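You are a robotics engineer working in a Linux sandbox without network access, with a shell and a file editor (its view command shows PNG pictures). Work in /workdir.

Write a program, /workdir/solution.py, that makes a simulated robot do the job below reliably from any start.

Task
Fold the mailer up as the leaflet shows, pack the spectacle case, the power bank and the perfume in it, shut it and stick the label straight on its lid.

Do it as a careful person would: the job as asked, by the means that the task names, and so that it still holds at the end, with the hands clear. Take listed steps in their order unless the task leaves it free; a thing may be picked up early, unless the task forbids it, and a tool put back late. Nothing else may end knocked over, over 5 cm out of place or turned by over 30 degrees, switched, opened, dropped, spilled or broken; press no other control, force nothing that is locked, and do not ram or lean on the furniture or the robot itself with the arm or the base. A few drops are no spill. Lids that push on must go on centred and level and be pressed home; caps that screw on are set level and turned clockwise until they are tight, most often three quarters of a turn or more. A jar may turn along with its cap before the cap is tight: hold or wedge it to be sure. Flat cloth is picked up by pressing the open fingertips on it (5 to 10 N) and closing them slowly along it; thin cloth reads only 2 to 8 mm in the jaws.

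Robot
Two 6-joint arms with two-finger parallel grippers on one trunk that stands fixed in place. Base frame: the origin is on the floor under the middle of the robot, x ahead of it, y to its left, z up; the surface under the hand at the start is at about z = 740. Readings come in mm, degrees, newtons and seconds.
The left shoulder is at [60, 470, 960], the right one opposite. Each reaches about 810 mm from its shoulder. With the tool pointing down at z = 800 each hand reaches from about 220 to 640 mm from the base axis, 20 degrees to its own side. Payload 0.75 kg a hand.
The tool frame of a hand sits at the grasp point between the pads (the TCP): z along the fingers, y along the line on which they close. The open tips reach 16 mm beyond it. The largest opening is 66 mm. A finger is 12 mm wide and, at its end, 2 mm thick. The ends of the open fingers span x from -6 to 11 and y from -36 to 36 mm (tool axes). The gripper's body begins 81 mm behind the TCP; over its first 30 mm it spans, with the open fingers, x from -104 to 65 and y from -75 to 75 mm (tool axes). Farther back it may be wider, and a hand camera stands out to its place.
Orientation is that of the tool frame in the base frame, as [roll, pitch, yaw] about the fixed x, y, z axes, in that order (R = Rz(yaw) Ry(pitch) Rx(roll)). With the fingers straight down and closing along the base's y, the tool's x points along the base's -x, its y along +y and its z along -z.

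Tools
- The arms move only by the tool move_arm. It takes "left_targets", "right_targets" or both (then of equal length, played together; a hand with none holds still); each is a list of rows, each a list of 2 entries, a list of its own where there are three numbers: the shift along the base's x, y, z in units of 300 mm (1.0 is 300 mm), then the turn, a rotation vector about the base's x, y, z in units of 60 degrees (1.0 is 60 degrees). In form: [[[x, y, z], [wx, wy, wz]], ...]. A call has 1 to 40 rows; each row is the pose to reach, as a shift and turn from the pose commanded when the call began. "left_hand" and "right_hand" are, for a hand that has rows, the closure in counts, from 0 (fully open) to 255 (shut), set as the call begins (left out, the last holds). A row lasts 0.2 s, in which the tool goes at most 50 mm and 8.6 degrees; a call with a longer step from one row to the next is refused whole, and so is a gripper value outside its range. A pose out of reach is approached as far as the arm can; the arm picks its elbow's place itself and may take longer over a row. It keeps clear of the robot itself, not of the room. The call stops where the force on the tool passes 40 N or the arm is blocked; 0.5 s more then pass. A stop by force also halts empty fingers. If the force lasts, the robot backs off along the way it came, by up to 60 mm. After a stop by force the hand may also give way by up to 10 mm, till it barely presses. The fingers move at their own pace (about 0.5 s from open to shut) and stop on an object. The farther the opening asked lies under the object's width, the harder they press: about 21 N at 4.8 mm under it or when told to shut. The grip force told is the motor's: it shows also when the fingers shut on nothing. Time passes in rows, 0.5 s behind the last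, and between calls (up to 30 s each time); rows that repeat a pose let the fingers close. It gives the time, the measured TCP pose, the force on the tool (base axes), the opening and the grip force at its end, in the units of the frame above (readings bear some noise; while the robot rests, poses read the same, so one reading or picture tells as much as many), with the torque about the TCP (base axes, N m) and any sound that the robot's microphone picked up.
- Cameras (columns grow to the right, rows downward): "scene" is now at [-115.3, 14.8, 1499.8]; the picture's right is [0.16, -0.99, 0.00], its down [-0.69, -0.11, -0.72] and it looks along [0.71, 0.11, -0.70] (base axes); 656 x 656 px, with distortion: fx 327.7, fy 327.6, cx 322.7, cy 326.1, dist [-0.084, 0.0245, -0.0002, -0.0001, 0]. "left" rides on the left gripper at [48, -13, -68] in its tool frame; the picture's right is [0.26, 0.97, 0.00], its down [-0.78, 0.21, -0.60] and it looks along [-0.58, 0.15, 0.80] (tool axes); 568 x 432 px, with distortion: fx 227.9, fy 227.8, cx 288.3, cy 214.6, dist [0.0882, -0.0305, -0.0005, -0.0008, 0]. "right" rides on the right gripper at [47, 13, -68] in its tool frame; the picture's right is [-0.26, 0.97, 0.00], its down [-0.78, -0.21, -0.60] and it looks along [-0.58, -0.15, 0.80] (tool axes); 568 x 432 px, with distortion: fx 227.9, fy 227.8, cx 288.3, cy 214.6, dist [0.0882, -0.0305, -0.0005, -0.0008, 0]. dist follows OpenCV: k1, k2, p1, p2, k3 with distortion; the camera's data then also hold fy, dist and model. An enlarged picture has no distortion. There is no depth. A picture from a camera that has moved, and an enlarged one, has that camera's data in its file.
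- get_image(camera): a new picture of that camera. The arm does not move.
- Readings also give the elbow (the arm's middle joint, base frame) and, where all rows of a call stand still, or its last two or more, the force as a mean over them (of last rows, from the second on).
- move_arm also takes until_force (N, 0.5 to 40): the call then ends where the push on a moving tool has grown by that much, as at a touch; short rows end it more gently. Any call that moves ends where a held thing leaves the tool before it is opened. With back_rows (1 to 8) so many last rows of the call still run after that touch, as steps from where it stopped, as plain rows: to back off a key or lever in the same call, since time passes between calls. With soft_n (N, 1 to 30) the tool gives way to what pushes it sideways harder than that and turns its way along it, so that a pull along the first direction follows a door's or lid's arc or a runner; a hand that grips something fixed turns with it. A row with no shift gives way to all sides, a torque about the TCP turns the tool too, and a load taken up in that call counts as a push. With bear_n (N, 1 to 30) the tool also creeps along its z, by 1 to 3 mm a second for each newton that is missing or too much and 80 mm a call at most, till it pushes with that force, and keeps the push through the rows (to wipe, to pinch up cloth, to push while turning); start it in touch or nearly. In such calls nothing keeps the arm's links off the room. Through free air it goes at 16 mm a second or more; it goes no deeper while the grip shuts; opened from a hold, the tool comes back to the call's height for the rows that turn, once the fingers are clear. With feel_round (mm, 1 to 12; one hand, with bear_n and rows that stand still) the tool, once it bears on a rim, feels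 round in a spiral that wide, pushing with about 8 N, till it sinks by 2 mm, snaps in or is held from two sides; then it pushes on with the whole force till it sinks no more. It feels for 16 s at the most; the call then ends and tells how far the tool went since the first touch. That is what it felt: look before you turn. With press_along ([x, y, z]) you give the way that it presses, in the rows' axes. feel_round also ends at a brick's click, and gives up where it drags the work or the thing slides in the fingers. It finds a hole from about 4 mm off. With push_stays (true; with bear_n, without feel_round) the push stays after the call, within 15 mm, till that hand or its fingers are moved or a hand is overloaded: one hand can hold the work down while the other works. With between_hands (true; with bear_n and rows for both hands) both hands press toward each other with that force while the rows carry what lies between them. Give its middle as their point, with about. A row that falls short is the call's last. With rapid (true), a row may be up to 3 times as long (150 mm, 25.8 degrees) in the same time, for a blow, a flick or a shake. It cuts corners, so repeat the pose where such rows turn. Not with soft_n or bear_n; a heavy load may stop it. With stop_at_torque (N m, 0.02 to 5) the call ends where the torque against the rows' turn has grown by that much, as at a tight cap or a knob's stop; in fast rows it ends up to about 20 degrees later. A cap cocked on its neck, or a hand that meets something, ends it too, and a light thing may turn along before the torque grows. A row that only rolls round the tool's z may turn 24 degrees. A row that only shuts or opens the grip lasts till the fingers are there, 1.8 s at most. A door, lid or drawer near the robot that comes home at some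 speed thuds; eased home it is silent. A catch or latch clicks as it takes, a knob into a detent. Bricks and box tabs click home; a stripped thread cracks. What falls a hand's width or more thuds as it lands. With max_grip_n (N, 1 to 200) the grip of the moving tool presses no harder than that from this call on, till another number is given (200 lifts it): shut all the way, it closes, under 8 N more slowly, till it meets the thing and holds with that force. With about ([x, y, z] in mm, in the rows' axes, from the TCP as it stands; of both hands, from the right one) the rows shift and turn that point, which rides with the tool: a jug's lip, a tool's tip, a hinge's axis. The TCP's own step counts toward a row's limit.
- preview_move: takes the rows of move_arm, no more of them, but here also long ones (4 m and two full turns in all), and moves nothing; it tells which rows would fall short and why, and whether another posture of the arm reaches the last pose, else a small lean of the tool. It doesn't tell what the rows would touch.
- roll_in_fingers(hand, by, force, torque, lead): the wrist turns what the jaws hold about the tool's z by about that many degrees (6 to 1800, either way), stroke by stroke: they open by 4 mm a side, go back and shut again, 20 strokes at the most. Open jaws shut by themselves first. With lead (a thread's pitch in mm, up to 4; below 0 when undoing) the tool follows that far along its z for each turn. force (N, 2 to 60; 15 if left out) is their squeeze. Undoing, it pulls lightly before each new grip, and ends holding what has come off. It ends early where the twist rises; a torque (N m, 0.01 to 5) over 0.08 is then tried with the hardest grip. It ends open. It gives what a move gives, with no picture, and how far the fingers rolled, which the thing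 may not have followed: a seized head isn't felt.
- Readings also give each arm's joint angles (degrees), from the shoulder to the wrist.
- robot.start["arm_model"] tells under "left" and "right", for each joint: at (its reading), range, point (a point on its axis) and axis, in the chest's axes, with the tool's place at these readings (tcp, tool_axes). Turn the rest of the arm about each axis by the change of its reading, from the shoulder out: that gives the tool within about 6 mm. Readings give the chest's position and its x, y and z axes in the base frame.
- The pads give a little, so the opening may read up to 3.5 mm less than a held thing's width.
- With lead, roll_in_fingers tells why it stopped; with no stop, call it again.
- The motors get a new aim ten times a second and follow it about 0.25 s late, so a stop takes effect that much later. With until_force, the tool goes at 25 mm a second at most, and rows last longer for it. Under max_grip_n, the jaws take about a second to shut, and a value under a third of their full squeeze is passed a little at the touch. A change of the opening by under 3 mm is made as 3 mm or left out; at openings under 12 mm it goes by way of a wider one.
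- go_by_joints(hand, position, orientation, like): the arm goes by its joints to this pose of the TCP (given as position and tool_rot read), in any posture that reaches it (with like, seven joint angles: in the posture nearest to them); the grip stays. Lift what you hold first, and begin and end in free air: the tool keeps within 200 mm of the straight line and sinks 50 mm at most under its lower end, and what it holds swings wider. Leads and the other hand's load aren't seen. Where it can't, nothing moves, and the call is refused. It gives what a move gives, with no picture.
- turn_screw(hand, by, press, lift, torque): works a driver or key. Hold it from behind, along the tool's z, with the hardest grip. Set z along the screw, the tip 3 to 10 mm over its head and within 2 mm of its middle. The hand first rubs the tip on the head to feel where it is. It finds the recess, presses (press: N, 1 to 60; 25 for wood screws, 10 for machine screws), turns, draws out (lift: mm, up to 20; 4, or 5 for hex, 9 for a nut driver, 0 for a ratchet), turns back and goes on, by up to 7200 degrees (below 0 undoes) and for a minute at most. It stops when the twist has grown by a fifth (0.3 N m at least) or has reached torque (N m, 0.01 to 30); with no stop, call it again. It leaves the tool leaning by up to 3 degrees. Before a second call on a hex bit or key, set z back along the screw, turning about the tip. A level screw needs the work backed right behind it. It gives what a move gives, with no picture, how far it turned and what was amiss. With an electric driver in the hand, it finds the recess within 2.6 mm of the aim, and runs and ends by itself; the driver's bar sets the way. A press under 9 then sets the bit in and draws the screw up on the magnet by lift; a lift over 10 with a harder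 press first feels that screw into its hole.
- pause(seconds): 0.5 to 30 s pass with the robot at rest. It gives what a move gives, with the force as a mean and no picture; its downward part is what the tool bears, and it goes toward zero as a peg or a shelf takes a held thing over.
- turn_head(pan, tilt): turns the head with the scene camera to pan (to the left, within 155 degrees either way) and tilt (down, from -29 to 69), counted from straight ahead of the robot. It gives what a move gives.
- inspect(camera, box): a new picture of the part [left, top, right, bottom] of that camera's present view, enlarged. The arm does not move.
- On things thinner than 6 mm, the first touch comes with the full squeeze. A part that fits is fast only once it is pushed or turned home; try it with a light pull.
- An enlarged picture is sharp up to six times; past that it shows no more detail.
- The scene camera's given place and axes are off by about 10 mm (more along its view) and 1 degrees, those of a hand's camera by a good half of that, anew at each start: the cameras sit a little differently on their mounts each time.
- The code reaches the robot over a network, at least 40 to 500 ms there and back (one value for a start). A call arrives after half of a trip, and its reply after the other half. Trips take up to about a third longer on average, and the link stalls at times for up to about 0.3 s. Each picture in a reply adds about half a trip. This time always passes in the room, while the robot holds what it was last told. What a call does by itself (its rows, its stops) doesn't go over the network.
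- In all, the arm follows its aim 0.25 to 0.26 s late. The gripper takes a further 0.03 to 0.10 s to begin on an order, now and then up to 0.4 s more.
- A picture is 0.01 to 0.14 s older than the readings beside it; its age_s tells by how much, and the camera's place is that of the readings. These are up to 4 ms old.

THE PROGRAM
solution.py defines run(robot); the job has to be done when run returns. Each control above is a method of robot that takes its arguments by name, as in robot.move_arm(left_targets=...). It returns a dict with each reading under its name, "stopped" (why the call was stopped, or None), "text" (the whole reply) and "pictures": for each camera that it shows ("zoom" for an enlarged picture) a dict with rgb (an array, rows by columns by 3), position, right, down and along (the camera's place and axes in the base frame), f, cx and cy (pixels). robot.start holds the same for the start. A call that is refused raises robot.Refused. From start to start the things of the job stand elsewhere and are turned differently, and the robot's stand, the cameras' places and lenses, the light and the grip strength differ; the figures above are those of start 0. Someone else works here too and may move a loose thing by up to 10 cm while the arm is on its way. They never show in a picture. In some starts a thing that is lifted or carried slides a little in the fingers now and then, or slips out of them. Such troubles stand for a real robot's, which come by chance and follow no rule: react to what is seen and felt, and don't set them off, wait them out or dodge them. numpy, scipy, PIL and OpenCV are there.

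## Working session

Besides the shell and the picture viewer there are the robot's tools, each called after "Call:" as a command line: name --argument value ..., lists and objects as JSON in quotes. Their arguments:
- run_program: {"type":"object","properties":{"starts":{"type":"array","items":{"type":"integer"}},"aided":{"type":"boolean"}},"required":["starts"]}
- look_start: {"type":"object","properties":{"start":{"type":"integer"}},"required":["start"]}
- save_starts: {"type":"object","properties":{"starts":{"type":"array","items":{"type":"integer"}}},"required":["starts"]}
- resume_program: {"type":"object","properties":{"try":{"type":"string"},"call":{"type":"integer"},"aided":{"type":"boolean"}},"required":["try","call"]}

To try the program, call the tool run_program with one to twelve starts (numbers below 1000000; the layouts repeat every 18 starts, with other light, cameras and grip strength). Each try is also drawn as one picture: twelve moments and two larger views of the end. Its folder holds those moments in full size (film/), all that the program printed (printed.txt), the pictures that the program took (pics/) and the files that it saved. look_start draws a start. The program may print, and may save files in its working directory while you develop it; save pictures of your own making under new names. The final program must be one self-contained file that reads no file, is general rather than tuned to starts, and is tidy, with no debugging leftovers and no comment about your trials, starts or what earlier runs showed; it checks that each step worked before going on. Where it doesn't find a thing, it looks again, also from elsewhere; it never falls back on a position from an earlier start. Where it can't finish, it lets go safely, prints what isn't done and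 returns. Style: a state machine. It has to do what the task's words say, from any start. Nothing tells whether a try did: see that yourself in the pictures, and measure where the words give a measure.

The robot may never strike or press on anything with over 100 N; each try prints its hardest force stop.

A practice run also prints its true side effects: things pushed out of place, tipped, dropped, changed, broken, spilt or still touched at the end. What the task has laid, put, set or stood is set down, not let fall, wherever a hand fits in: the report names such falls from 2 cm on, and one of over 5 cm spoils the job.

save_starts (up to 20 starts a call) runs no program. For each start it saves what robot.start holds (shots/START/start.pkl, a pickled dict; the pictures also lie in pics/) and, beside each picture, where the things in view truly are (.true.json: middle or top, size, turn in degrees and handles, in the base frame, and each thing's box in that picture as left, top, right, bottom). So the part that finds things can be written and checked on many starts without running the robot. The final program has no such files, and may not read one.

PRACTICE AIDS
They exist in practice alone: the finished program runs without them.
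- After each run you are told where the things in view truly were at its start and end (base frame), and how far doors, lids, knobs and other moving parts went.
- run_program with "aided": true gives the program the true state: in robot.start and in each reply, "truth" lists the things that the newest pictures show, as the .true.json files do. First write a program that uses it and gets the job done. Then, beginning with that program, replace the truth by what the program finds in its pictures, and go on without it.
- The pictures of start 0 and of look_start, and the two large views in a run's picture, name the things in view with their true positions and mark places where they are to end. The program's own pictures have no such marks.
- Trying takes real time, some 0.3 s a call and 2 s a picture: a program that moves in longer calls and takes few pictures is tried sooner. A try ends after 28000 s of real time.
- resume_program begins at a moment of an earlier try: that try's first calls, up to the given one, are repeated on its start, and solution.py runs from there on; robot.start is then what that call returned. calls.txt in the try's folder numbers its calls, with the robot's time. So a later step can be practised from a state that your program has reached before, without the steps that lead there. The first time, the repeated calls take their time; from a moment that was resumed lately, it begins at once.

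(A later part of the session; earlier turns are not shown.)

```bash
cd /workdir/dev && wc -l core.py see.py model.py goods.py shape.py hand.py job0.py fold.py pack.py shut.py label.py job.py dbg.py dev_st.py cfg0.py main.py && cat b.sh && cat cfg0.py && cat main.py && cat core.py
```

```text
   392 core.py
   238 see.py
    31 model.py
   105 goods.py
   165 shape.py
    57 hand.py
   117 job0.py
   396 fold.py
   199 pack.py
   113 shut.py
   213 label.py
   274 job.py
    71 dbg.py
    21 dev_st.py
     2 cfg0.py
    26 main.py
  2420 total
#!/bin/bash
# b.sh [RUN ckname startN]
cd /workdir/dev; CK="$*" ./mk.sh core.py see.py model.py goods.py shape.py hand.py job0.py fold.py pack.py shut.py label.py job.py dbg.py dev_st.py cfg.py main.py
STOP_AT=None; TRIES=2
SKIP={'led','lid','pressed','lean9','lean12','lean0','lean-9','behind','held','turned','above','under','r97','r80','r112','r84','gripped','down','roll','drawn','pinched'}
TN={'front':'front wall','back':'back wall','lid':'lid','tuck':'tuck flap'}
for _s in HANDS: TN.update({f'{_s} front ear':f'{_s} front ear',f'{_s} back ear':f'{_s} back ear',f'{_s} outer':f'{_s} outer wall',f'{_s} top':f'{_s} wall top',f'{_s} inner':f'{_s} inner wall',f'{_s} wing':f'{_s} lid wing'})
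def tru(n): t=TRUTH.get('mailer '+TN[n]); return '-' if not t else f"{t['now']:.0f}{'' if t['t']==NOW[0] else '?'}"
def _seen(j,sh,names,mis):
    LOG[-1].update(name='see '+j.state[-12:],shape=(vec(*sh.place.origin[:2],sh.place.angle),dict(sh.angles)),names=names)
    p=vec(*sh.place.origin[:2],sh.place.angle)
    say('   see',len(LOG)-1,p,p-true_place() if 'mailer' in TRUTH else '',f'{mis:.3f}',' '.join(f"{n}={sh.angles[n]:.0f}/{tru(n)}" for n in names),'tilt',TRUTH['mailer']['tilt'] if 'mailer' in TRUTH else '')
def _enter(j,state):
    j.state=state; n=j.entered=getattr(j,'entered',-1)+1
    if state==STOP_AT: raise SystemExit
    if j.box is not None and not j.__dict__.pop('fresh',0): checkpoint(str(n))
    say('##',n,state,NOW[0],angles()); save()
def _mark2(j,tag,h,off=TIP,**k):
    if 'mailer' not in TRUTH or j.box is None: return
    if 'label' in j.state:
        a=h.arm; j.rig.look('scene',a.point()*[1,1,0]+vec(0,40*(a.point()[1]>-150),820),100,name=tag); t=TRUTH['label']; say('  ',tag,'tip',a.point(),'F',a.force,'g',a.gap,'lab',vec(*t['centre']),t['yaw'],t['tilt'])
    elif tag in SKIP: say('  ',tag,h.name[0],h.where(off),'F',h.mirror*(j.box.R.T@h.arm.force),'g',h.arm.gap)
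    else: snap(tag,20,0,50,230); say('  ',tag,len(LOG)-1,h.name[0],h.where(off),'F',h.mirror*(j.box.R.T@h.arm.force),'g',h.arm.gap,angles(),true_mailer(),'t',TRUTH['mailer']['tilt'])
Job.seen=_seen; Job.enter=_enter; Job.mark=_mark2
@guarded
def run(robot):
    j=JOB[0]=Job(robot); state='find the mailer'
    if restore(j): state=globals().get('FROM') or j.state; j.fresh=1; j.entered-=1
    try: j.run(state)
    except SystemExit: pass
    say('END',j.state,angles())
"""Folds the mailer, packs it, shuts it and labels it."""
import re
from collections import Counter, namedtuple
from contextlib import suppress
from functools import partial
from itertools import product, takewhile

import cv2
import numpy as np
from scipy.ndimage import map_coordinates
from scipy.optimize import least_squares
from scipy.spatial.transform import Rotation

HANDS = ("left", "right")
SIDE = {"left": 1, "right": -1}
OTHER = {"left": "right", "right": "left"}
TABLE = 740.0
UP = np.array([0.0, 0.0, 1.0])
DOWN = np.diag([-1.0, 1.0, -1.0])
OPEN, SHUT = 66.0, 0.0
TRIES = 3


class Trouble(Exception):
    """A step did not work."""


class Halt(Trouble):
    """A move was stopped or fell short."""


def require(condition, complaint):
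    if not condition:
        raise Trouble(complaint)


# ---------------------------------------------------------------- geometry

def vec(*values):
    return np.array(values, float)


def unit(v):
    v = np.asarray(v, float)
    return v / np.linalg.norm(v)


def rot(v):
    """Rotation matrix of a rotation vector in degrees."""
    return cv2.Rodrigues(np.radians(np.asarray(v, float)))[0]


def rotvec(R):
    return np.degrees(Rotation.from_matrix(R).as_rotvec())


def Rx(a):
    c, s = np.cos(np.radians(a)), np.sin(np.radians(a))
    return np.array([[1, 0, 0], [0, c, -s], [0, s, c]])


def Ry(a):
    c, s = np.cos(np.radians(a)), np.sin(np.radians(a))
    return np.array([[c, 0, s], [0, 1, 0], [-s, 0, c]])


def Rz(a):
    c, s = np.cos(np.radians(a)), np.sin(np.radians(a))
    return np.array([[c, -s, 0], [s, c, 0], [0, 0, 1]])


def wrap(a, period=360.0):
    return (a + period / 2) % period - period / 2


def leaning(heading, lean, roll=0.0):
    """Tool axes with the fingers leaning from straight down toward a heading; at roll 0 the jaws are level."""
    return Rz(heading) @ Ry(-lean) @ DOWN @ Rz(roll)


def axes(along, closing):
    """Tool axes from the way that the fingers point and the way of the tool's y."""
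    z = unit(along)
    y = unit(closing - z * (closing @ z))
    return np.column_stack([np.cross(y, z), y, z])


# ---------------------------------------------------------------- arms

UPPER_ARM, FOREARM, HAND_LENGTH = vec(59.55, 0, 300), 300.0, 199.75
JOINT_RANGE = np.array([[-175, 175], [-104, 70], [2, 178], [-175, 175], [-105, 126], [-175, 175]], float)
JOINT_LAG = vec(0.1, 0.7, 0.4, 0.2, 0.2, 0.22)       # degrees by which a moving joint trails its command
JOINT_GIVE = vec(0.8, 0.215, 0.27, 0.5, 0.27, 1.0)   # degrees by which it gives for each N m
TIP = vec(0, 0, 16)
Row = namedtuple("Row", "aim q way push command")


def shoulder(hand):
    return vec(60, 470 * SIDE[hand], 960)


def links(hand, q):
    """Elbow, wrist, TCP and tool axes of the ideal arm."""
    s = -SIDE[hand]
    upper = Rz(s * q[0]) @ Ry(q[1])
    fore = upper @ Ry(q[2])
    tool = fore @ Rz(s * q[3]) @ Ry(q[4]) @ Rz(s * q[5])
    elbow = shoulder(hand) + upper @ UPPER_ARM
    wrist = elbow + fore[:, 2] * FOREARM
    return elbow, wrist, wrist + tool[:, 2] * HAND_LENGTH, tool


def solve_joints(hand, p, R, like=None):
    """Joint angles of the ideal arm for a TCP pose, or None where it is too far."""
    s = -SIDE[hand]
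    w = p - R[:, 2] * HAND_LENGTH - shoulder(hand)
    out, far, upper = np.hypot(w[0], w[1]), np.linalg.norm(w), np.linalg.norm(UPPER_ARM)
    if not 60 < far < upper + FOREARM:
        return None
    lift = np.arctan2(out, w[2]) - np.arccos((upper ** 2 + far ** 2 - FOREARM ** 2) / (2 * upper * far))
    fore = np.degrees(np.arctan2(out - upper * np.sin(lift), w[2] - upper * np.cos(lift)))
    turn = np.degrees(np.arctan2(w[1], w[0]))
    pitch = np.degrees(lift - np.arctan2(UPPER_ARM[0], UPPER_ARM[2]))
    M = (Rz(turn) @ Ry(fore)).T @ R
    a, b, c = np.degrees([np.arctan2(M[1, 2], M[0, 2]), np.arccos(np.clip(M[2, 2], -1, 1)),
                          np.arctan2(M[2, 1], -M[2, 0])])
    both = [wrap(vec(s * turn, pitch, fore - pitch, s * (a + flip), b * (1 - flip / 90), s * (c + flip)))
            for flip in (0, 180)]
    return both[0] if like is None else min(both, key=lambda q: np.abs(q - like).sum())


def joint_loads(hand, q, push):
    """Torques (N m) about the joints from the arm's weight, and those that make the fingertips exert a force."""
    elbow, wrist, p, R = links(hand, q)
    s, root = -SIDE[hand], shoulder(hand)
    base = Rz(s * q[0])
    axis = np.array([s * UP, base[:, 1], base[:, 1], s * unit(wrist - elbow),
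                     (base @ Ry(q[1] + q[2]) @ Rz(s * q[3]))[:, 1], s * R[:, 2]])
    origin = np.array([root, root, elbow, wrist, wrist, wrist])
    masses = ((0.8, root + 0.7 * (elbow - root), 2), (0.75, elbow + 0.55 * (wrist - elbow), 3),
              (0.75, wrist + R @ vec(-8, 0, 95), 6))
    weight = sum(-9.81e-3 * kg * np.cross(axis, at - origin)[:, 2] * (np.arange(6) < joints) for kg, at, joints in masses)
    return weight, np.cross(axis, p + R @ TIP - origin) @ push / 1000


class Arm:
    """One arm's readings, its commanded pose and the errors that lie between its readings and the truth."""

    def __init__(self, hand):
        self.hand = hand
        self.errors = np.zeros(17)      # joint zeros (6), shoulder shift (3) and tilt (2), camera shift (3) and turn (3)
        self.way = np.zeros(6)          # the way that each joint went last, -1 to 1
        self.sag = vec(0, 0.17, 0.17, 0.7, 0.6, 0)      # degrees by which a joint sinks for each N m of weight
        self.trim = np.zeros(3)
        self.push = np.zeros(3)         # the force that the fingertips are told to exert
        self.opening = OPEN
        self.read = self.q = self.force = self.gap = self.commanded = self.aim = self.aim_q = None

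    def take(self, reply):
        R = Rotation.from_euler("xyz", reply[self.hand + "_tool_rot"], degrees=True).as_matrix()
        self.read = np.array(reply[self.hand + "_position"], float), R
        told = np.delete(np.array(reply[self.hand + "_joint angles"], float), 2)
        exact = solve_joints(self.hand, *self.read, like=told)
        self.q = exact if exact is not None and np.abs(exact - told).max() < 0.4 else told
        self.force = np.array(reply[self.hand + "_force"], float)
        self.gap = reply[self.hand + "_finger_gap"]

    def pose(self, q=None, errors=None):
        """The true TCP pose at these readings."""
        e = self.errors if errors is None else errors
        p, R = links(self.hand, (self.q if q is None else q) + e[:6])[2:]
        tilt, root = rot([e[9], e[10], 0]), shoulder(self.hand)
        return root + e[6:9] + tilt @ (p - root), tilt @ R

    def point(self, offset=TIP):
        p, R = self.pose()
        return p + R @ offset

    def readings_for(self, p, R, like=None):
        """The joint readings at which the TCP truly has this pose, or None."""
        e, root = self.errors, shoulder(self.hand)
        tilt = rot([e[9], e[10], 0])
        q = solve_joints(self.hand, root + tilt.T @ (p - e[6:9] - root), tilt.T @ R, like)
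        return None if q is None else q - e[:6]

    def command_for(self, q, way, push):
        """The pose to command so that the joints come to these readings."""
        weight, load = joint_loads(self.hand, q, push)
        return links(self.hand, q + way * JOINT_LAG - weight * self.sag + load * JOINT_GIVE)[2:]

    def row(self):
        return Row(self.aim, self.aim_q, self.way, self.push, self.commanded)

    def row_after(self, last, aim, push):
        q = self.readings_for(aim[0] + self.trim, aim[1], last.q)
        if q is None or np.abs(q - last.q).max() > 60 or (np.abs(q - JOINT_RANGE.mean(1)) > np.ptp(JOINT_RANGE, axis=1) / 2 - 2).any():
            raise Trouble(f"the {self.hand} hand does not reach")
        strain = joint_loads(self.hand, q, push - last.push)[1] * JOINT_GIVE
        way = np.clip(last.way + (q - last.q + strain) / 0.25, -1, 1)
        return Row(aim, q, way, push, self.command_for(q, way, push))

    def start_over(self):
        """Aims at where the tool is, as the robot does after a stop."""
        self.commanded, self.aim, self.aim_q = self.read, self.pose(), self.q
        self.way, self.trim, self.push = np.zeros(6), np.zeros(3), np.zeros(3)

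    def learn_sag(self):
        """After a move through free air, learns from where the shoulder and the elbow came to rest."""
        weight = joint_loads(self.hand, self.q, np.zeros(3))[0]
        for joint in (1, 2):
            if abs(self.way[joint]) == 1 and weight[joint] > 2:
                self.sag[joint] += 0.3 * np.clip((self.q - self.aim_q)[joint] / weight[joint], -0.2, 0.2)

    def room(self, p, R):
        """How many degrees the joints keep from their ends and from a straight wrist or elbow."""
        q = self.readings_for(p, R)
        if q is None:
            return -99.0
        return min((q - JOINT_RANGE[:, 0]).min(), (JOINT_RANGE[:, 1] - q).min(), q[4] - 8, q[2] - 18, 168 - q[2])


def span(a, b, step, turn):
    """How many steps of these sizes lie between two poses."""
    return max(np.linalg.norm(b[0] - a[0]) / step, np.linalg.norm(rotvec(b[1] @ a[1].T)) / turn)


def between(a, b, t, pivot=np.zeros(3)):
    """A pose between two, with a point of the tool on a straight line."""
    return pose_at((a[0] + a[1] @ pivot) * (1 - t) + (b[0] + b[1] @ pivot) * t, rot(rotvec(b[1] @ a[1].T) * t) @ a[1], pivot)


def pose_at(point, R, offset=TIP):
    """The TCP pose that puts a point of the tool at a place."""
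    return np.asarray(point, float) - R @ offset, R


def raised(pose, height):
    return vec(*pose[0][:2], max(pose[0][2], height)), pose[1]


class Rig:
    """The robot, moved in true poses."""

    def __init__(self, robot):
        self.robot = robot
        self.arms = {hand: Arm(hand) for hand in HANDS}
        self.scene_error = np.zeros(6)
        self.scene = None
        self.clicks = 0
        self.reply = self.take(robot.start)

    def take(self, reply):
        for arm in self.arms.values():
            arm.take(reply)
        self.clicks += sum(line.count("click") for line in reply["text"].splitlines() if line.startswith("heard"))
        self.reply = reply
        return reply

    def jump(self, hand, pose):
        """Goes to a pose through free air by the joints, after which the commanded pose is known."""
        arm = self.arms[hand]
        q = arm.readings_for(*pose)
        p, R = arm.command_for(q, np.zeros(6), np.zeros(3))
        angles = Rotation.from_matrix(R).as_euler("xyz", degrees=True)
        self.take(self.robot.go_by_joints(hand=hand, position=p.tolist(), orientation=angles.tolist(),
                                          like=np.insert(q, 2, 0).tolist()))
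        arm.commanded, arm.aim, arm.aim_q = (p, R), pose, q
        arm.trim, arm.push, arm.way = np.zeros(3), np.zeros(3), np.zeros(6)

    @staticmethod
    def cut(last, row):
        """A row as so many that none is too long for the robot."""
        parts = int(max(span(last[hand].command, row[hand].command, 48, 8.3) for hand in row)) + 1
        return [{hand: row[hand]._replace(command=between(last[hand].command, row[hand].command, n / parts)) for hand in row}
                for n in range(1, parts + 1)]

    def rows_for(self, paths, pushes, step, turn, pivot):
        """Cuts the paths into rows; a row gives for each hand the aim, its readings, way and push, and the command."""
        rows = [{hand: self.arms[hand].row() for hand in paths}]
        for k in range(max(len(path) for path in paths.values())):
            start = rows[-1]
            goals = {hand: path[min(k, len(path) - 1)] for hand, path in paths.items()}
            push = {hand: pushes[hand][min(k, len(pushes[hand]) - 1)] for hand in paths}
            count = int(np.ceil(max(max(span(start[hand].aim, goal, step, turn), 1,
                                        np.linalg.norm(push[hand] - start[hand].push) / 3)
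                                    for hand, goal in goals.items())))
            for t in np.arange(1, count + 1) / count:
                last = rows[-1]
                rows += self.cut(last, {hand: self.arms[hand].row_after(last[hand], between(start[hand].aim, goal, t, pivot),
                                                                        start[hand].push * (1 - t) + push[hand] * t)
                                        for hand, goal in goals.items()})
        return rows[1:]

    def move(self, paths, step=40.0, turn=7.0, rest=0, grip=None, push=None, pivot=TIP, **options):
        """Moves hands along lists of true poses; push gives the force that a hand is to exert, or one for each pose."""
        pushes = {hand: np.atleast_2d((push or {}).get(hand, np.zeros(3))) for hand in paths}
        rows = self.rows_for(paths, pushes, step, turn, pivot)
        for hand, gap in (grip or {}).items():
            self.arms[hand].opening = gap
        self.play(rows + rows[-1:] * rest, **options)

    def play(self, rows, carrying=False, **options):
        """Sends rows to the robot. Card that springs out of the fingers ends a call; unless a thing is being carried,
        the rows then go on."""
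        while rows:
            count = sum(1 for _ in takewhile(lambda row: all(span(self.arms[hand].commanded, row[hand].command, 1e4, 160) < 1
                                                             for hand in row), rows[:40]))
            call, done, rows = dict(options), rows[:count], rows[count:]
            for hand in done[0]:
                p0, R0 = self.arms[hand].commanded
                call[hand + "_targets"] = [[((p - p0) / 300).tolist(), (rotvec(R @ R0.T) / 60).tolist()]
                                           for p, R in (row[hand].command for row in done)]
                call[hand + "_hand"] = round(255 * (1 - self.arms[hand].opening / OPEN))
            reply = self.take(self.robot.move_arm(**call))
            for hand, row in done[-1].items():
                arm = self.arms[hand]
                arm.aim, arm.aim_q, arm.way, arm.push, arm.commanded = row
            stop = reply["stopped"] or ("a hand fell short of its way" if "out of reach" in reply["text"] else None)
            if stop and "left the tool" in stop and not carrying:
                rows = self.resumed(done[min(count, int(re.search(r"\d+", stop)[0])) - 1:] + rows)
            elif stop:
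                for arm in self.arms.values():
                    arm.start_over()
                raise Halt(stop)

    def resumed(self, rows):
        """The rows that lead both hands from where a stop left them back to these rows."""
        rows = [{hand: row.get(hand, arm.row()) for hand, arm in self.arms.items()} for row in rows]
        for arm in self.arms.values():
            arm.commanded = arm.read
        return self.cut({hand: arm.row() for hand, arm in self.arms.items()}, rows[0]) + rows

    def by_joints(self, hand, pose, start=None):
        """Poses on the way to a pose on which all joints turn evenly."""
        arm = self.arms[hand]
        first, last = arm.aim_q if start is None else arm.readings_for(*start), arm.readings_for(*pose)
        require(first is not None and last is not None, f"the {hand} hand does not reach")
        count = int(np.abs(last - first).max() / 12) + 1
        return [arm.pose(first + (last - first) * t) for t in np.arange(1, count + 1) / count]

    def over(self, hand, pose, height):
        """Poses on the way by the joints to a pose or above it, all at this height or higher."""
        return [raised(stop, height) for stop in self.by_joints(hand, raised(pose, height))]

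    def go(self, hand, *poses, **options):
        for name in ("grip", "push"):
            if name in options:
                options[name] = {hand: options[name]}
        self.move({hand: list(poses)}, **options)

    def shift(self, hand, by, **options):
        p, R = self.arms[hand].aim
        self.go(hand, (p + by, R), **options)

    def grip(self, hand, opening, rest=2, **options):
        self.go(hand, self.arms[hand].aim, grip=opening, rest=rest, **options)

    def miss(self, hand, offset=TIP):
        """By how much a point of the tool falls short of its aim."""
        arm = self.arms[hand]
        return arm.aim[0] + arm.aim[1] @ offset - arm.point(offset)

    def settle(self, hand, offset=TIP, within=0.8, tries=3):
        """Trims the command in free air till the point is at its aim."""
        arm = self.arms[hand]
        for _ in range(tries):
            miss = self.miss(hand, offset)
            if np.linalg.norm(miss) < within:
                break
            arm.trim = np.clip(arm.trim + 0.6 * miss, -6, 6)
            self.go(hand, arm.aim, rest=1)

    def look(self, camera, at=None, half=None):
        """A picture of a camera; with a point and a half width, an enlarged one of what lies round that point."""
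        if at is None:
            view = View(self.robot.get_image(camera=camera)["pictures"][camera])
        else:
            middle = self.scene.project(at)
            size = half * self.scene.focal[0] / ((at - self.scene.pose[0]) @ self.scene.pose[1][:, 2])
            box = np.clip(np.r_[middle - size, middle + size], 0, self.scene.rgb.shape[0]).astype(int)
            view = View(self.robot.inspect(camera=camera, box=box.tolist())["pictures"]["zoom"])
        if camera == "scene":
            view.pose = moved(view.told, self.scene_error)
            if at is None:
                self.scene = view
        else:
            arm = self.arms[camera]
            p, R = arm.read
            view.hand, view.q, view.gap = camera, arm.q, arm.gap
            view.mount = R.T @ (view.told[0] - p), R.T @ view.told[1]
            view.pose = hand_camera(arm, view.q, view.mount)
        return view
```

```bash
cd /workdir/dev && cat fold.py
```

```text
# ---------------------------------------------------------------- folding

def curve(table):
    """The function that joins the points of a table by straight lines."""
    return lambda x: np.interp(x, list(table), list(table.values()))


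def arc(start, end, step=8.0):
    return np.linspace(start, end, int(abs(end - start) / step) + 2)


class Crease:
    """A point on a crease, with the way out along the unfolded panel, that panel's inner normal and the crease's length."""

    def __init__(self, origin, out, length, up=UP):
        self.origin, self.out, self.length, self.up = vec(*origin), vec(*out), length, vec(*up)

    def turn(self, angle):
        return rot(np.cross(self.out, self.up) * angle)

    def point(self, angle, radius, behind=0.0):
        """A point of the folded panel, or this far behind its middle plane."""
        return self.origin + self.turn(angle) @ (self.out * radius - self.up * behind)

    def carry(self, angle, point):
        return self.origin + (point - self.origin) @ self.turn(angle).T

    def polar(self, point):
        """The angle and the radius at which a point lies."""
        out, up = (point - self.origin) @ self.out, (point - self.origin) @ self.up
        return vec(np.degrees(np.arctan2(up, out)), np.hypot(out, up))

    def force(self, angle, radius, inward=0.0):
        """The force that folds the panel on, together with one toward the crease."""
        return self.turn(angle) @ (self.up * self.length * (0.5 + angle / 140) / radius - self.out * inward)

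    def fork(self, lean, side=1):
        """Tool axes for an open gripper whose working finger is the outer one; its tip leans toward the crease."""
        return self.turn(-lean) @ axes(-self.up, self.out * side)


def back(y):
    return Crease((59, y, CARD / 2), (1, 0, 0), 190)


def front(y):
    return Crease((-59, y, CARD / 2), (-1, 0, 0), 190)


def flank(x):
    return Crease((x, 98, CARD / 2), (0, 1, 0), 120)


INNER = FINGER * [1, -1, 1]     # the tip of the other finger
PAD = vec(0, 0, 6)


class Folder(Setup):
    """Folds the blank up."""

    def __init__(self, robot):
        super().__init__(robot)
        self.left, self.right = self.hands = [Hand(self, name) for name in HANDS]
        self.holding = dict.fromkeys(HANDS)     # the part of the mailer that each hand has hold of

    def drag(self, goal):
        """Slides the mailer to a place with a hand on each side flap."""
        rig, start = self.rig, self.box
        R, spot = leaning(-60, 12), vec(40 if self.angles["back"] < 10 else 24, 140, CARD + 2)

        def both(point, force=0.0, **options):
            rig.move({hand.name: [hand.pose(point, R)] for hand in self.hands},
                     push=dict.fromkeys(HANDS, -force * UP), **options)

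        rig.move({hand.name: rig.by_joints(hand.name, hand.pose(spot + vec(0, 30, 90), R)) for hand in self.hands},
                 grip=dict.fromkeys(HANDS, SHUT))
        both(spot + UP * 6)
        both(spot, 6, step=4)
        by = vec(*(goal.origin - start.origin)[:2], goal.angle - start.angle)
        paths = {name: [] for name in HANDS}
        for share in np.linspace(0.25, 1, 4):
            self.box = start.changed(by * [share, min(1, 2 * share), share])
            for hand in self.hands:
                paths[hand.name].append(hand.pose(spot, R))
        rig.move(paths, step=10, push={name: -7 * UP + 5 * unit(paths[name][-1][0] - self.arms[name].aim[0])
                                       for name in HANDS})
        both(spot, 4)
        say('   dragged', *[hand.where() for hand in self.hands])
        rig.move({hand.name: [hand.pose(hand.where() + vec(-4, 0, 10), R)] for hand in self.hands}, step=6)
        both(spot + vec(-5, 50, 100))

    def clear(self, *hands):
        """Takes hands out of the scene camera's way."""
        self.rig.move({hand.name: self.rig.by_joints(hand.name, pose_at(vec(self.box.origin[0] - 20, SIDE[hand.name] * 300, 900),
                                                                        Rz(SIDE[hand.name] * -90) @ Ry(-20) @ DOWN @ Rz(SIDE[hand.name] * -90)))
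                       for hand in hands or self.hands})

    def pry(self, hand, crease, radius, pinch, height, slant=0.0, side=1):
        """Raises a flat panel by pressing a fingertip against its edge, whose normal is turned by slant. Gives the
        height to which the edge came along."""
        normal, finger = Rz(slant) @ crease.out, FINGER * [1, side, 1]

        def stop(t, out=1.0, up=0.0):
            point = crease.point(t, radius) + crease.turn(t) @ normal * out
            return point + UP * (level - CARD / 2 + up), Rz(slant) @ crease.fork(15 - 0.2 * t, side)

        def outside():
            point = hand.where(finger) + UP * (CARD / 2 - level)
            t = crease.polar(point)[0]
            return (point - crease.point(t, radius)) @ crease.turn(t) @ normal

        level, log = 0.5, []
        hand.travel(stop(0, 7, 70), stop(0, 7, 8), offset=finger, grip=OPEN)
        hand.settle(finger)
        hand.go(stop(0, 7), offset=finger, push=-4 * UP, step=4)
        level, edge = hand.where(finger)[2], outside()
        log.append((level, edge))
        for force in (4, 7, 10, 13):
            hand.go(stop(0, 0), offset=finger, push=-force * normal - (3 + force / 6) * UP, step=3, braced=0.75)
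            edge, before = outside(), edge
            log.append((hand.where(finger)[2], edge))
            if force > 4 and edge < 3.5 and before - edge < 0.8:
                break
        level, reached = min(level, hand.where(finger)[2]), 0.0
        for lift in (0, 2, 5, 10, *range(14, height + 30, 4)):
            t = np.degrees(np.arcsin(min(lift, reached + 10) / radius))
            lifting = (crease.force(t, radius) + UP * (1.5 + 0.5 * max(0, lift - reached - 10))) * min(1, lift / 6)
            hand.go(stop(t, edge), offset=finger, step=9, braced=0.85, push=lifting - crease.turn(t) @ normal * pinch)
            log.append((hand.where(finger)[2], outside()))
            if outside() < edge - 10:
                break
            reached = hand.where(finger)[2] - level
            if reached > height:
                break
        say('   pry', ' '.join(f'{z:.1f}/{o:.1f}' for z, o in log))
        self.mark('pried', hand, finger)
        hand.go(stop(t, 3), stop(t * 0.6, 14), offset=finger, step=12, braced=0.7)
        return reached

    def sweep(self, hand, crease, start, end, radius, tool, inward, run_up):
        """Slips a fingertip under a panel that has been pried up, or behind one that stands beyond the starting angle,
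        and folds the panel on. The fingertip's radius and the tool's axes go by the angle."""
        finger, level = INNER, 0.0

        def stop(t, out=0.0, up=0.0):
            point = crease.point(t, radius(t) + out, min(3, t / 5))
            return (*point[:2], max(point[2], level) + up), tool(t)

        if start:
            hand.travel(stop(start, 0, 70), stop(start), offset=finger, grip=OPEN)
        else:
            hand.travel(stop(0, run_up, 20), stop(0, run_up, 6), offset=finger, grip=OPEN)
            hand.go(stop(0, run_up, -1), offset=finger, push=-4 * UP, step=4)
            level = hand.where(finger)[2] + 2.4
            hand.go(stop(0, run_up), offset=finger)
            hand.settle(finger)
            say('   level', level - 2.4, hand.where(finger))
            level += 0.8
            hand.go(stop(0), offset=finger, step=8, push=UP)
        self.mark('under', hand, finger)
        hand.go(*map(stop, arc(start, end)), offset=finger, step=radius(end) / 7, rest=1, braced=0.7,
                push=[crease.force(t, radius(t), np.interp(t, (25, 50), (inward, 0))) for t in arc(start, end)])
        self.mark('swept', hand, finger)
        return stop

    # The back wall

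    def lift_lid(self):
        self.right.hold(100, 55, leaning(-70, 40, 165), force=20)
        self.pry(self.left, Crease((122, 110, CARD / 2), (1, 0, 0), 173), 100.6, 10, 40, 20, side=-1)
        self.right.let_go(40)
        self.mark('lid', self.left, INNER)

    def raise_back_wall(self):
        hand, crease = self.left, back(102)
        turn, pitch, lean = curve({15: 20, 50: 0}), curve({35: 40, 110: 10}), curve({5: 8, 45: 37})
        self.right.hold(-30, -5, leaning(-82, 40, 165), force=16)
        stop = self.sweep(hand, crease, 0, 120, curve({0: 146, 32: 133, 75: 103}),
                          lambda t: Rz(turn(t)) @ Ry(pitch(t)) @ leaning(-90, lean(t), 180), 0, 24)
        hand.go(*map(stop, arc(120, 40, 14)[1:]), offset=INNER, step=30, braced=0.7)
        self.rig.shift(hand.name, self.box.way(15, 70, 5))
        self.right.let_go()

    # The front wall

    def wall_grip(self):
        """The stop at which a hand pinches the upright front wall."""
        return front(43).point(90, 22), leaning(-90, 24, 180)

    def hold_base(self):
        if self.holding["right"] != "base":
            self.right.hold(40, 50, leaning(-96, 31, -135), force=20)
            self.holding["right"] = "base"

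    def lift_front_wall(self):
        self.hold_base()
        self.pry(self.left, front(-25), 62.5, 12, 35, side=-1)

    def raise_front_wall(self):
        hand, crease = self.left, front(22)
        R = crease.turn(-20) @ leaning(-90, 15)
        self.hold_base()
        stop = self.sweep(hand, crease, 25 if self.angles["front"] > 50 else 0, 140,
                          curve({0: 57, 30: 52, 64: 48, 140: 48, 170: 52}), lambda t: R, 4, 12)
        for t, force in ((152, 12), (160, 17), (163, 20), (165, 23), (166, 26)):
            hand.go(stop(t), offset=INNER, step=5, push=-force * UP, rest=1)
            self.mark('pressed', hand, INNER)
            if np.linalg.norm(hand.arm.force) > 31:
                break
        hand.go(*map(stop, arc(160, 75, 16)), offset=INNER, step=14, braced=0.7)
        hand.rise(130)
        self.right.let_go(130)
        self.holding["right"] = None

    def take_front_wall(self, hand):
        """Pinches the front wall and presses it down; if the other hand had it, that one lets go."""
        point, R = self.wall_grip()
        if self.holding[hand.name] != "front":
            hand.travel((point - R[:, 2] * 70, R), (point, R), grip=30)
            hand.settle()
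            self.rig.grip(hand.name, SHUT)
            self.holding[hand.name] = "front"
        hand.go((point, R), push=-14 * UP)
        for other in self.hands:
            if other is not hand and self.holding[other.name] == "front":
                self.leave_front_wall(other)

    def leave_front_wall(self, hand):
        point, R = self.wall_grip()
        hand.go((point, R))
        hand.go((point, R), grip=48, rest=2)
        hand.go((point + vec(0, 10, 60), R), (point + vec(0, 40, 130), R))
        self.holding[hand.name] = None

    # The ears

    def fold_front_ear(self, hand):
        """Leads the ear round with the inner finger and squeezes it against the wall."""
        crease, R = Crease((-59, 95, 30), (0, 1, 0), 57, up=(1, 0, 0)), leaning(-90, 24)
        start = crease.point(-65, 42)
        hand.travel((start + UP * 70, R), (start, R), offset=FINGER, grip=OPEN)
        hand.go(*[(crease.point(t, 37), R) for t in arc(-60, 140, 16)], offset=FINGER, step=12)
        self.mark('led', hand, FINGER)
        hand.go(((-55, 64, 30), R), grip=15, rest=2, step=8)
        self.mark('squeezed', hand)
        hand.go(*[(crease.point(t, 37), R) for t in arc(140, 60, 20)], (crease.point(60, 37) + UP * 70, R), offset=FINGER,
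                grip=OPEN, step=16)
        hand.go(((-20, 180, 120), R))

    def fold_back_ear(self, hand, rest):
        """Sweeps the ear up and over with the outer finger, following the wall as it gives."""
        wall, radius = curve({0: rest, 40: rest + 5, 90: rest, 170: rest - 8}), curve({0: 47, 40: 42, 90: 36, 170: 38})

        def crease(t):
            return Crease(back(95).point(wall(t), 26), (0, 1, 0), 57, up=back(0).turn(wall(t)) @ UP)

        def stop(t, by=(0, 0, 0)):
            return crease(t).point(t, radius(t), 4) + by, Ry(-14) @ flank(0).fork(curve({0: 25, 90: 10, 170: 18})(t))

        low = 6 - stop(0)[0][2]
        hand.travel(stop(0, (0, 20, 80)), stop(0, (0, 15, low)), offset=FINGER, grip=OPEN)
        hand.settle(FINGER)
        hand.go(stop(0, (0, 0, low)), offset=FINGER, step=10)
        self.mark('under', hand, FINGER)
        hand.go(*map(stop, arc(0, 162, 12)), offset=FINGER, step=7, rest=1, push=[crease(t).force(t, 40) for t in arc(0, 162, 12)])
        self.mark('over', hand, FINGER)
        hand.go(*map(stop, arc(162, 70, 20)), stop(70, (0, 10, 70)), offset=FINGER, step=16)
        hand.go(stop(70, (-20, 100, 70)), offset=FINGER)

    # The side walls

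    def carry(self, hand, stop, goal, force=14.0):
        """Slides the mailer to a place by the hand that pinches it."""
        hand.go(stop, push=-2 * UP)
        self.box = goal
        hand.go(stop, step=18, turn=5, push=-2 * UP)
        hand.go(stop, push=-force * UP)

    def raise_side(self, hand, holder, held, tilted, pitch, meanwhile):
        """While the holder tilts the mailer, gets the outer finger under the side flap; then curls the flap up and over,
        and pins the mailer down by it for a while."""
        def stop(y, z, lean=34):
            return (-10, y, z), Ry(-np.interp(y, (120, 200), (pitch, 0))) @ flank(0).fork(lean)

        holder.go(tilted, step=12)
        hand.travel(stop(243, 70, 28), stop(240, 4), offset=FINGER, grip=OPEN)
        hand.settle(FINGER)
        hand.go(stop(222, 4), stop(214, 11), offset=FINGER, step=7)
        self.mark('under', hand, FINGER)
        holder.go(held, step=10, turn=4)
        holder.go(held, push=-14 * UP)
        self.mark('down', hand, FINGER)
        way = [(200, 36), (182, 64), (152, 90), (118, 102), (85, 99), (66, 86), (58, 66)]
        push = [(0, -1.5, 1), (0, -1.5, 1), (0, -1.5, 0), (0, -2, 0), (0, -2, -1), (0, -1.5, -2), (0, 0, -3)]
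        hand.go(*[stop(*point) for point in way], offset=FINGER, step=11, push=push, braced=0.7)
        self.mark('curled', hand, FINGER)
        meanwhile()
        hand.go(*[stop(*point) for point in way[-2:1:-1]], stop(165, 150), offset=FINGER, step=22)

    def ear_grip(self, wall, aside=0.0):
        return back(98 + aside).point(wall, 12, -36), Ry(-np.interp(wall, (30, 86), (-18, 27))) @ flank(0).fork(0, -1)

    def take_back_ear(self, hand):
        if self.holding[hand.name] != "ear":
            point, R = self.ear_grip(self.angles["back"])
            hand.travel((point - R[:, 2] * 90, R), (point, R), offset=PAD, grip=30)
            hand.settle(PAD)
            self.rig.grip(hand.name, SHUT)
            self.holding[hand.name] = "ear"
            self.mark('took ear', hand, PAD)

    def draw_back_wall(self, hand, end):
        """Draws the back wall up by its ear. On the way the front ear has to slip between the fingers; once the wall is
        upright, the fingertips press on the base."""
        start, self.angles["back"] = self.angles["back"], end
        forward, down = curve({0: 1, 15: 2, 50: 0}), curve({35: 3, 55: 8, 80: 9, 86: 18})
        for aside in (0, 5, -5):
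            hand.go(*[self.ear_grip(t, aside) for t in arc(start, end)], offset=PAD, step=6,
                    push=[(-forward(t - start), 0, -down(t)) for t in arc(start, end)])
            self.mark('drawn', hand, PAD)
            if hand.where(PAD)[2] < self.ear_grip(end)[0][2] + 5.5:
                return
            start = min(start, 60)
            hand.go(self.ear_grip(start, aside), offset=PAD, step=6)
        raise Trouble("the back wall does not come up")

    def leave_back_ear(self, hand):
        point, R = self.ear_grip(88)
        hand.go((point + UP * 3, R), offset=PAD)
        hand.go((point + UP * 3, R), offset=PAD, grip=24, rest=1)
        hand.go((point - R[:, 2] * 70, R), (point - R[:, 2] * 90 + vec(0, 50, 30), R), offset=PAD)
        self.holding[hand.name] = None

    def roll_grip(self, lean=0, pitch=22):
        return (-8, 94.5, 25), Ry(-pitch) @ flank(0).fork(lean)

    def roll_side(self, hand, raise_wall):
        """Rolls the inner wall over with the far finger while the near one backs the outer wall, and squeezes."""
        def stop(y, z, lean):
            return (-10, y, z), Ry(-22) @ flank(0).fork(lean)

        hand.travel(stop(172, 150, 36), stop(170, 92, 36), offset=INNER, grip=OPEN)
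        hand.go(stop(135, 97, 38), stop(112, 101, 40), offset=INNER, step=11, push=(0, -1.5, 0), braced=0.7)
        self.mark('r112', hand, INNER)
        raise_wall()
        for y, z, push in ((80, 97, (0, -2, -1)), (62, 84, (0, -1.5, -2)), (84, 72, (0, -1, -4)), (62, 80, (0, -1.5, -2))):
            hand.go(stop(y, z, 42), offset=INNER, step=11, push=push, braced=0.7)
            self.mark(f'r{z}', hand, INNER)
        for near, far in (((100, 43), (54, 64)), ((100, 35), (58, 45)), ((100, 28), (69, 30)), ((100, 22), (82, 21))):
            across = vec(*near) - far
            hand.go(stop(*(vec(*near) + far) / 2, np.degrees(np.arctan2(-across[1], across[0]))),
                    grip=np.linalg.norm(across), step=10, push=-3 * UP, braced=0.7)
            self.mark('roll', hand)
        hand.go(self.roll_grip(), grip=SHUT, rest=3)
        self.mark('squeezed', hand)

    def straighten_lid(self, hand):
        """Rocks the hand that pinches a roll back, so that its motor bends the lid out of the other side flap's way."""
        hand.go(self.roll_grip(0, 5), turn=4, rest=1, push=-8 * UP)
        self.mark('lid back', hand)
        hand.go(self.roll_grip(), turn=4, push=-8 * UP)
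        self.angles["lid"] = 0.0

    def take_roll(self, hand):
        if self.holding[hand.name] != "roll":
            point, R = self.roll_grip()
            hand.travel((point - R[:, 2] * 80 + vec(0, 50, 10), R), (point - R[:, 2] * 65, R), (point, R), grip=36)
            hand.settle()
            self.rig.grip(hand.name, SHUT)
            hand.go((point, R), push=-8 * UP)
            self.holding[hand.name] = "roll"

    def leave_roll(self, hand):
        point, R = self.roll_grip()
        hand.go((point, R))
        hand.go((point, R), grip=30, rest=1)
        hand.go((point - R[:, 2] * 65, R), (point - R[:, 2] * 80 + vec(0, 50, 10), R))
        self.holding[hand.name] = None

    def latch(self, hand, heard):
        """Rocks the pinched roll till its tabs click. Leaning out lifts them over the base; where they hang too high
        already, the jaws lean out loosely and take a new grip. Leaning in then sinks the tabs into their slots."""
        for lean in (9, 12, 12):
            if hand.arm.gap < 9.2:
                hand.go(self.roll_grip(), grip=20, rest=1)
                hand.go(self.roll_grip(lean), turn=3)
            for angle, down in ((lean, 0), (0, 4), (-9, 12), (0, 8)):
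                hand.go(self.roll_grip(angle), grip=SHUT, rest=2, turn=3, push=-down * UP)
                self.mark(f'lean{angle}', hand)
                if self.rig.clicks >= heard + 2:
                    hand.go(self.roll_grip(), turn=3, push=-8 * UP)
                    self.holding[hand.name] = "roll"
                    return
        raise Trouble(f"the {hand.name} wall's tabs do not click")
```

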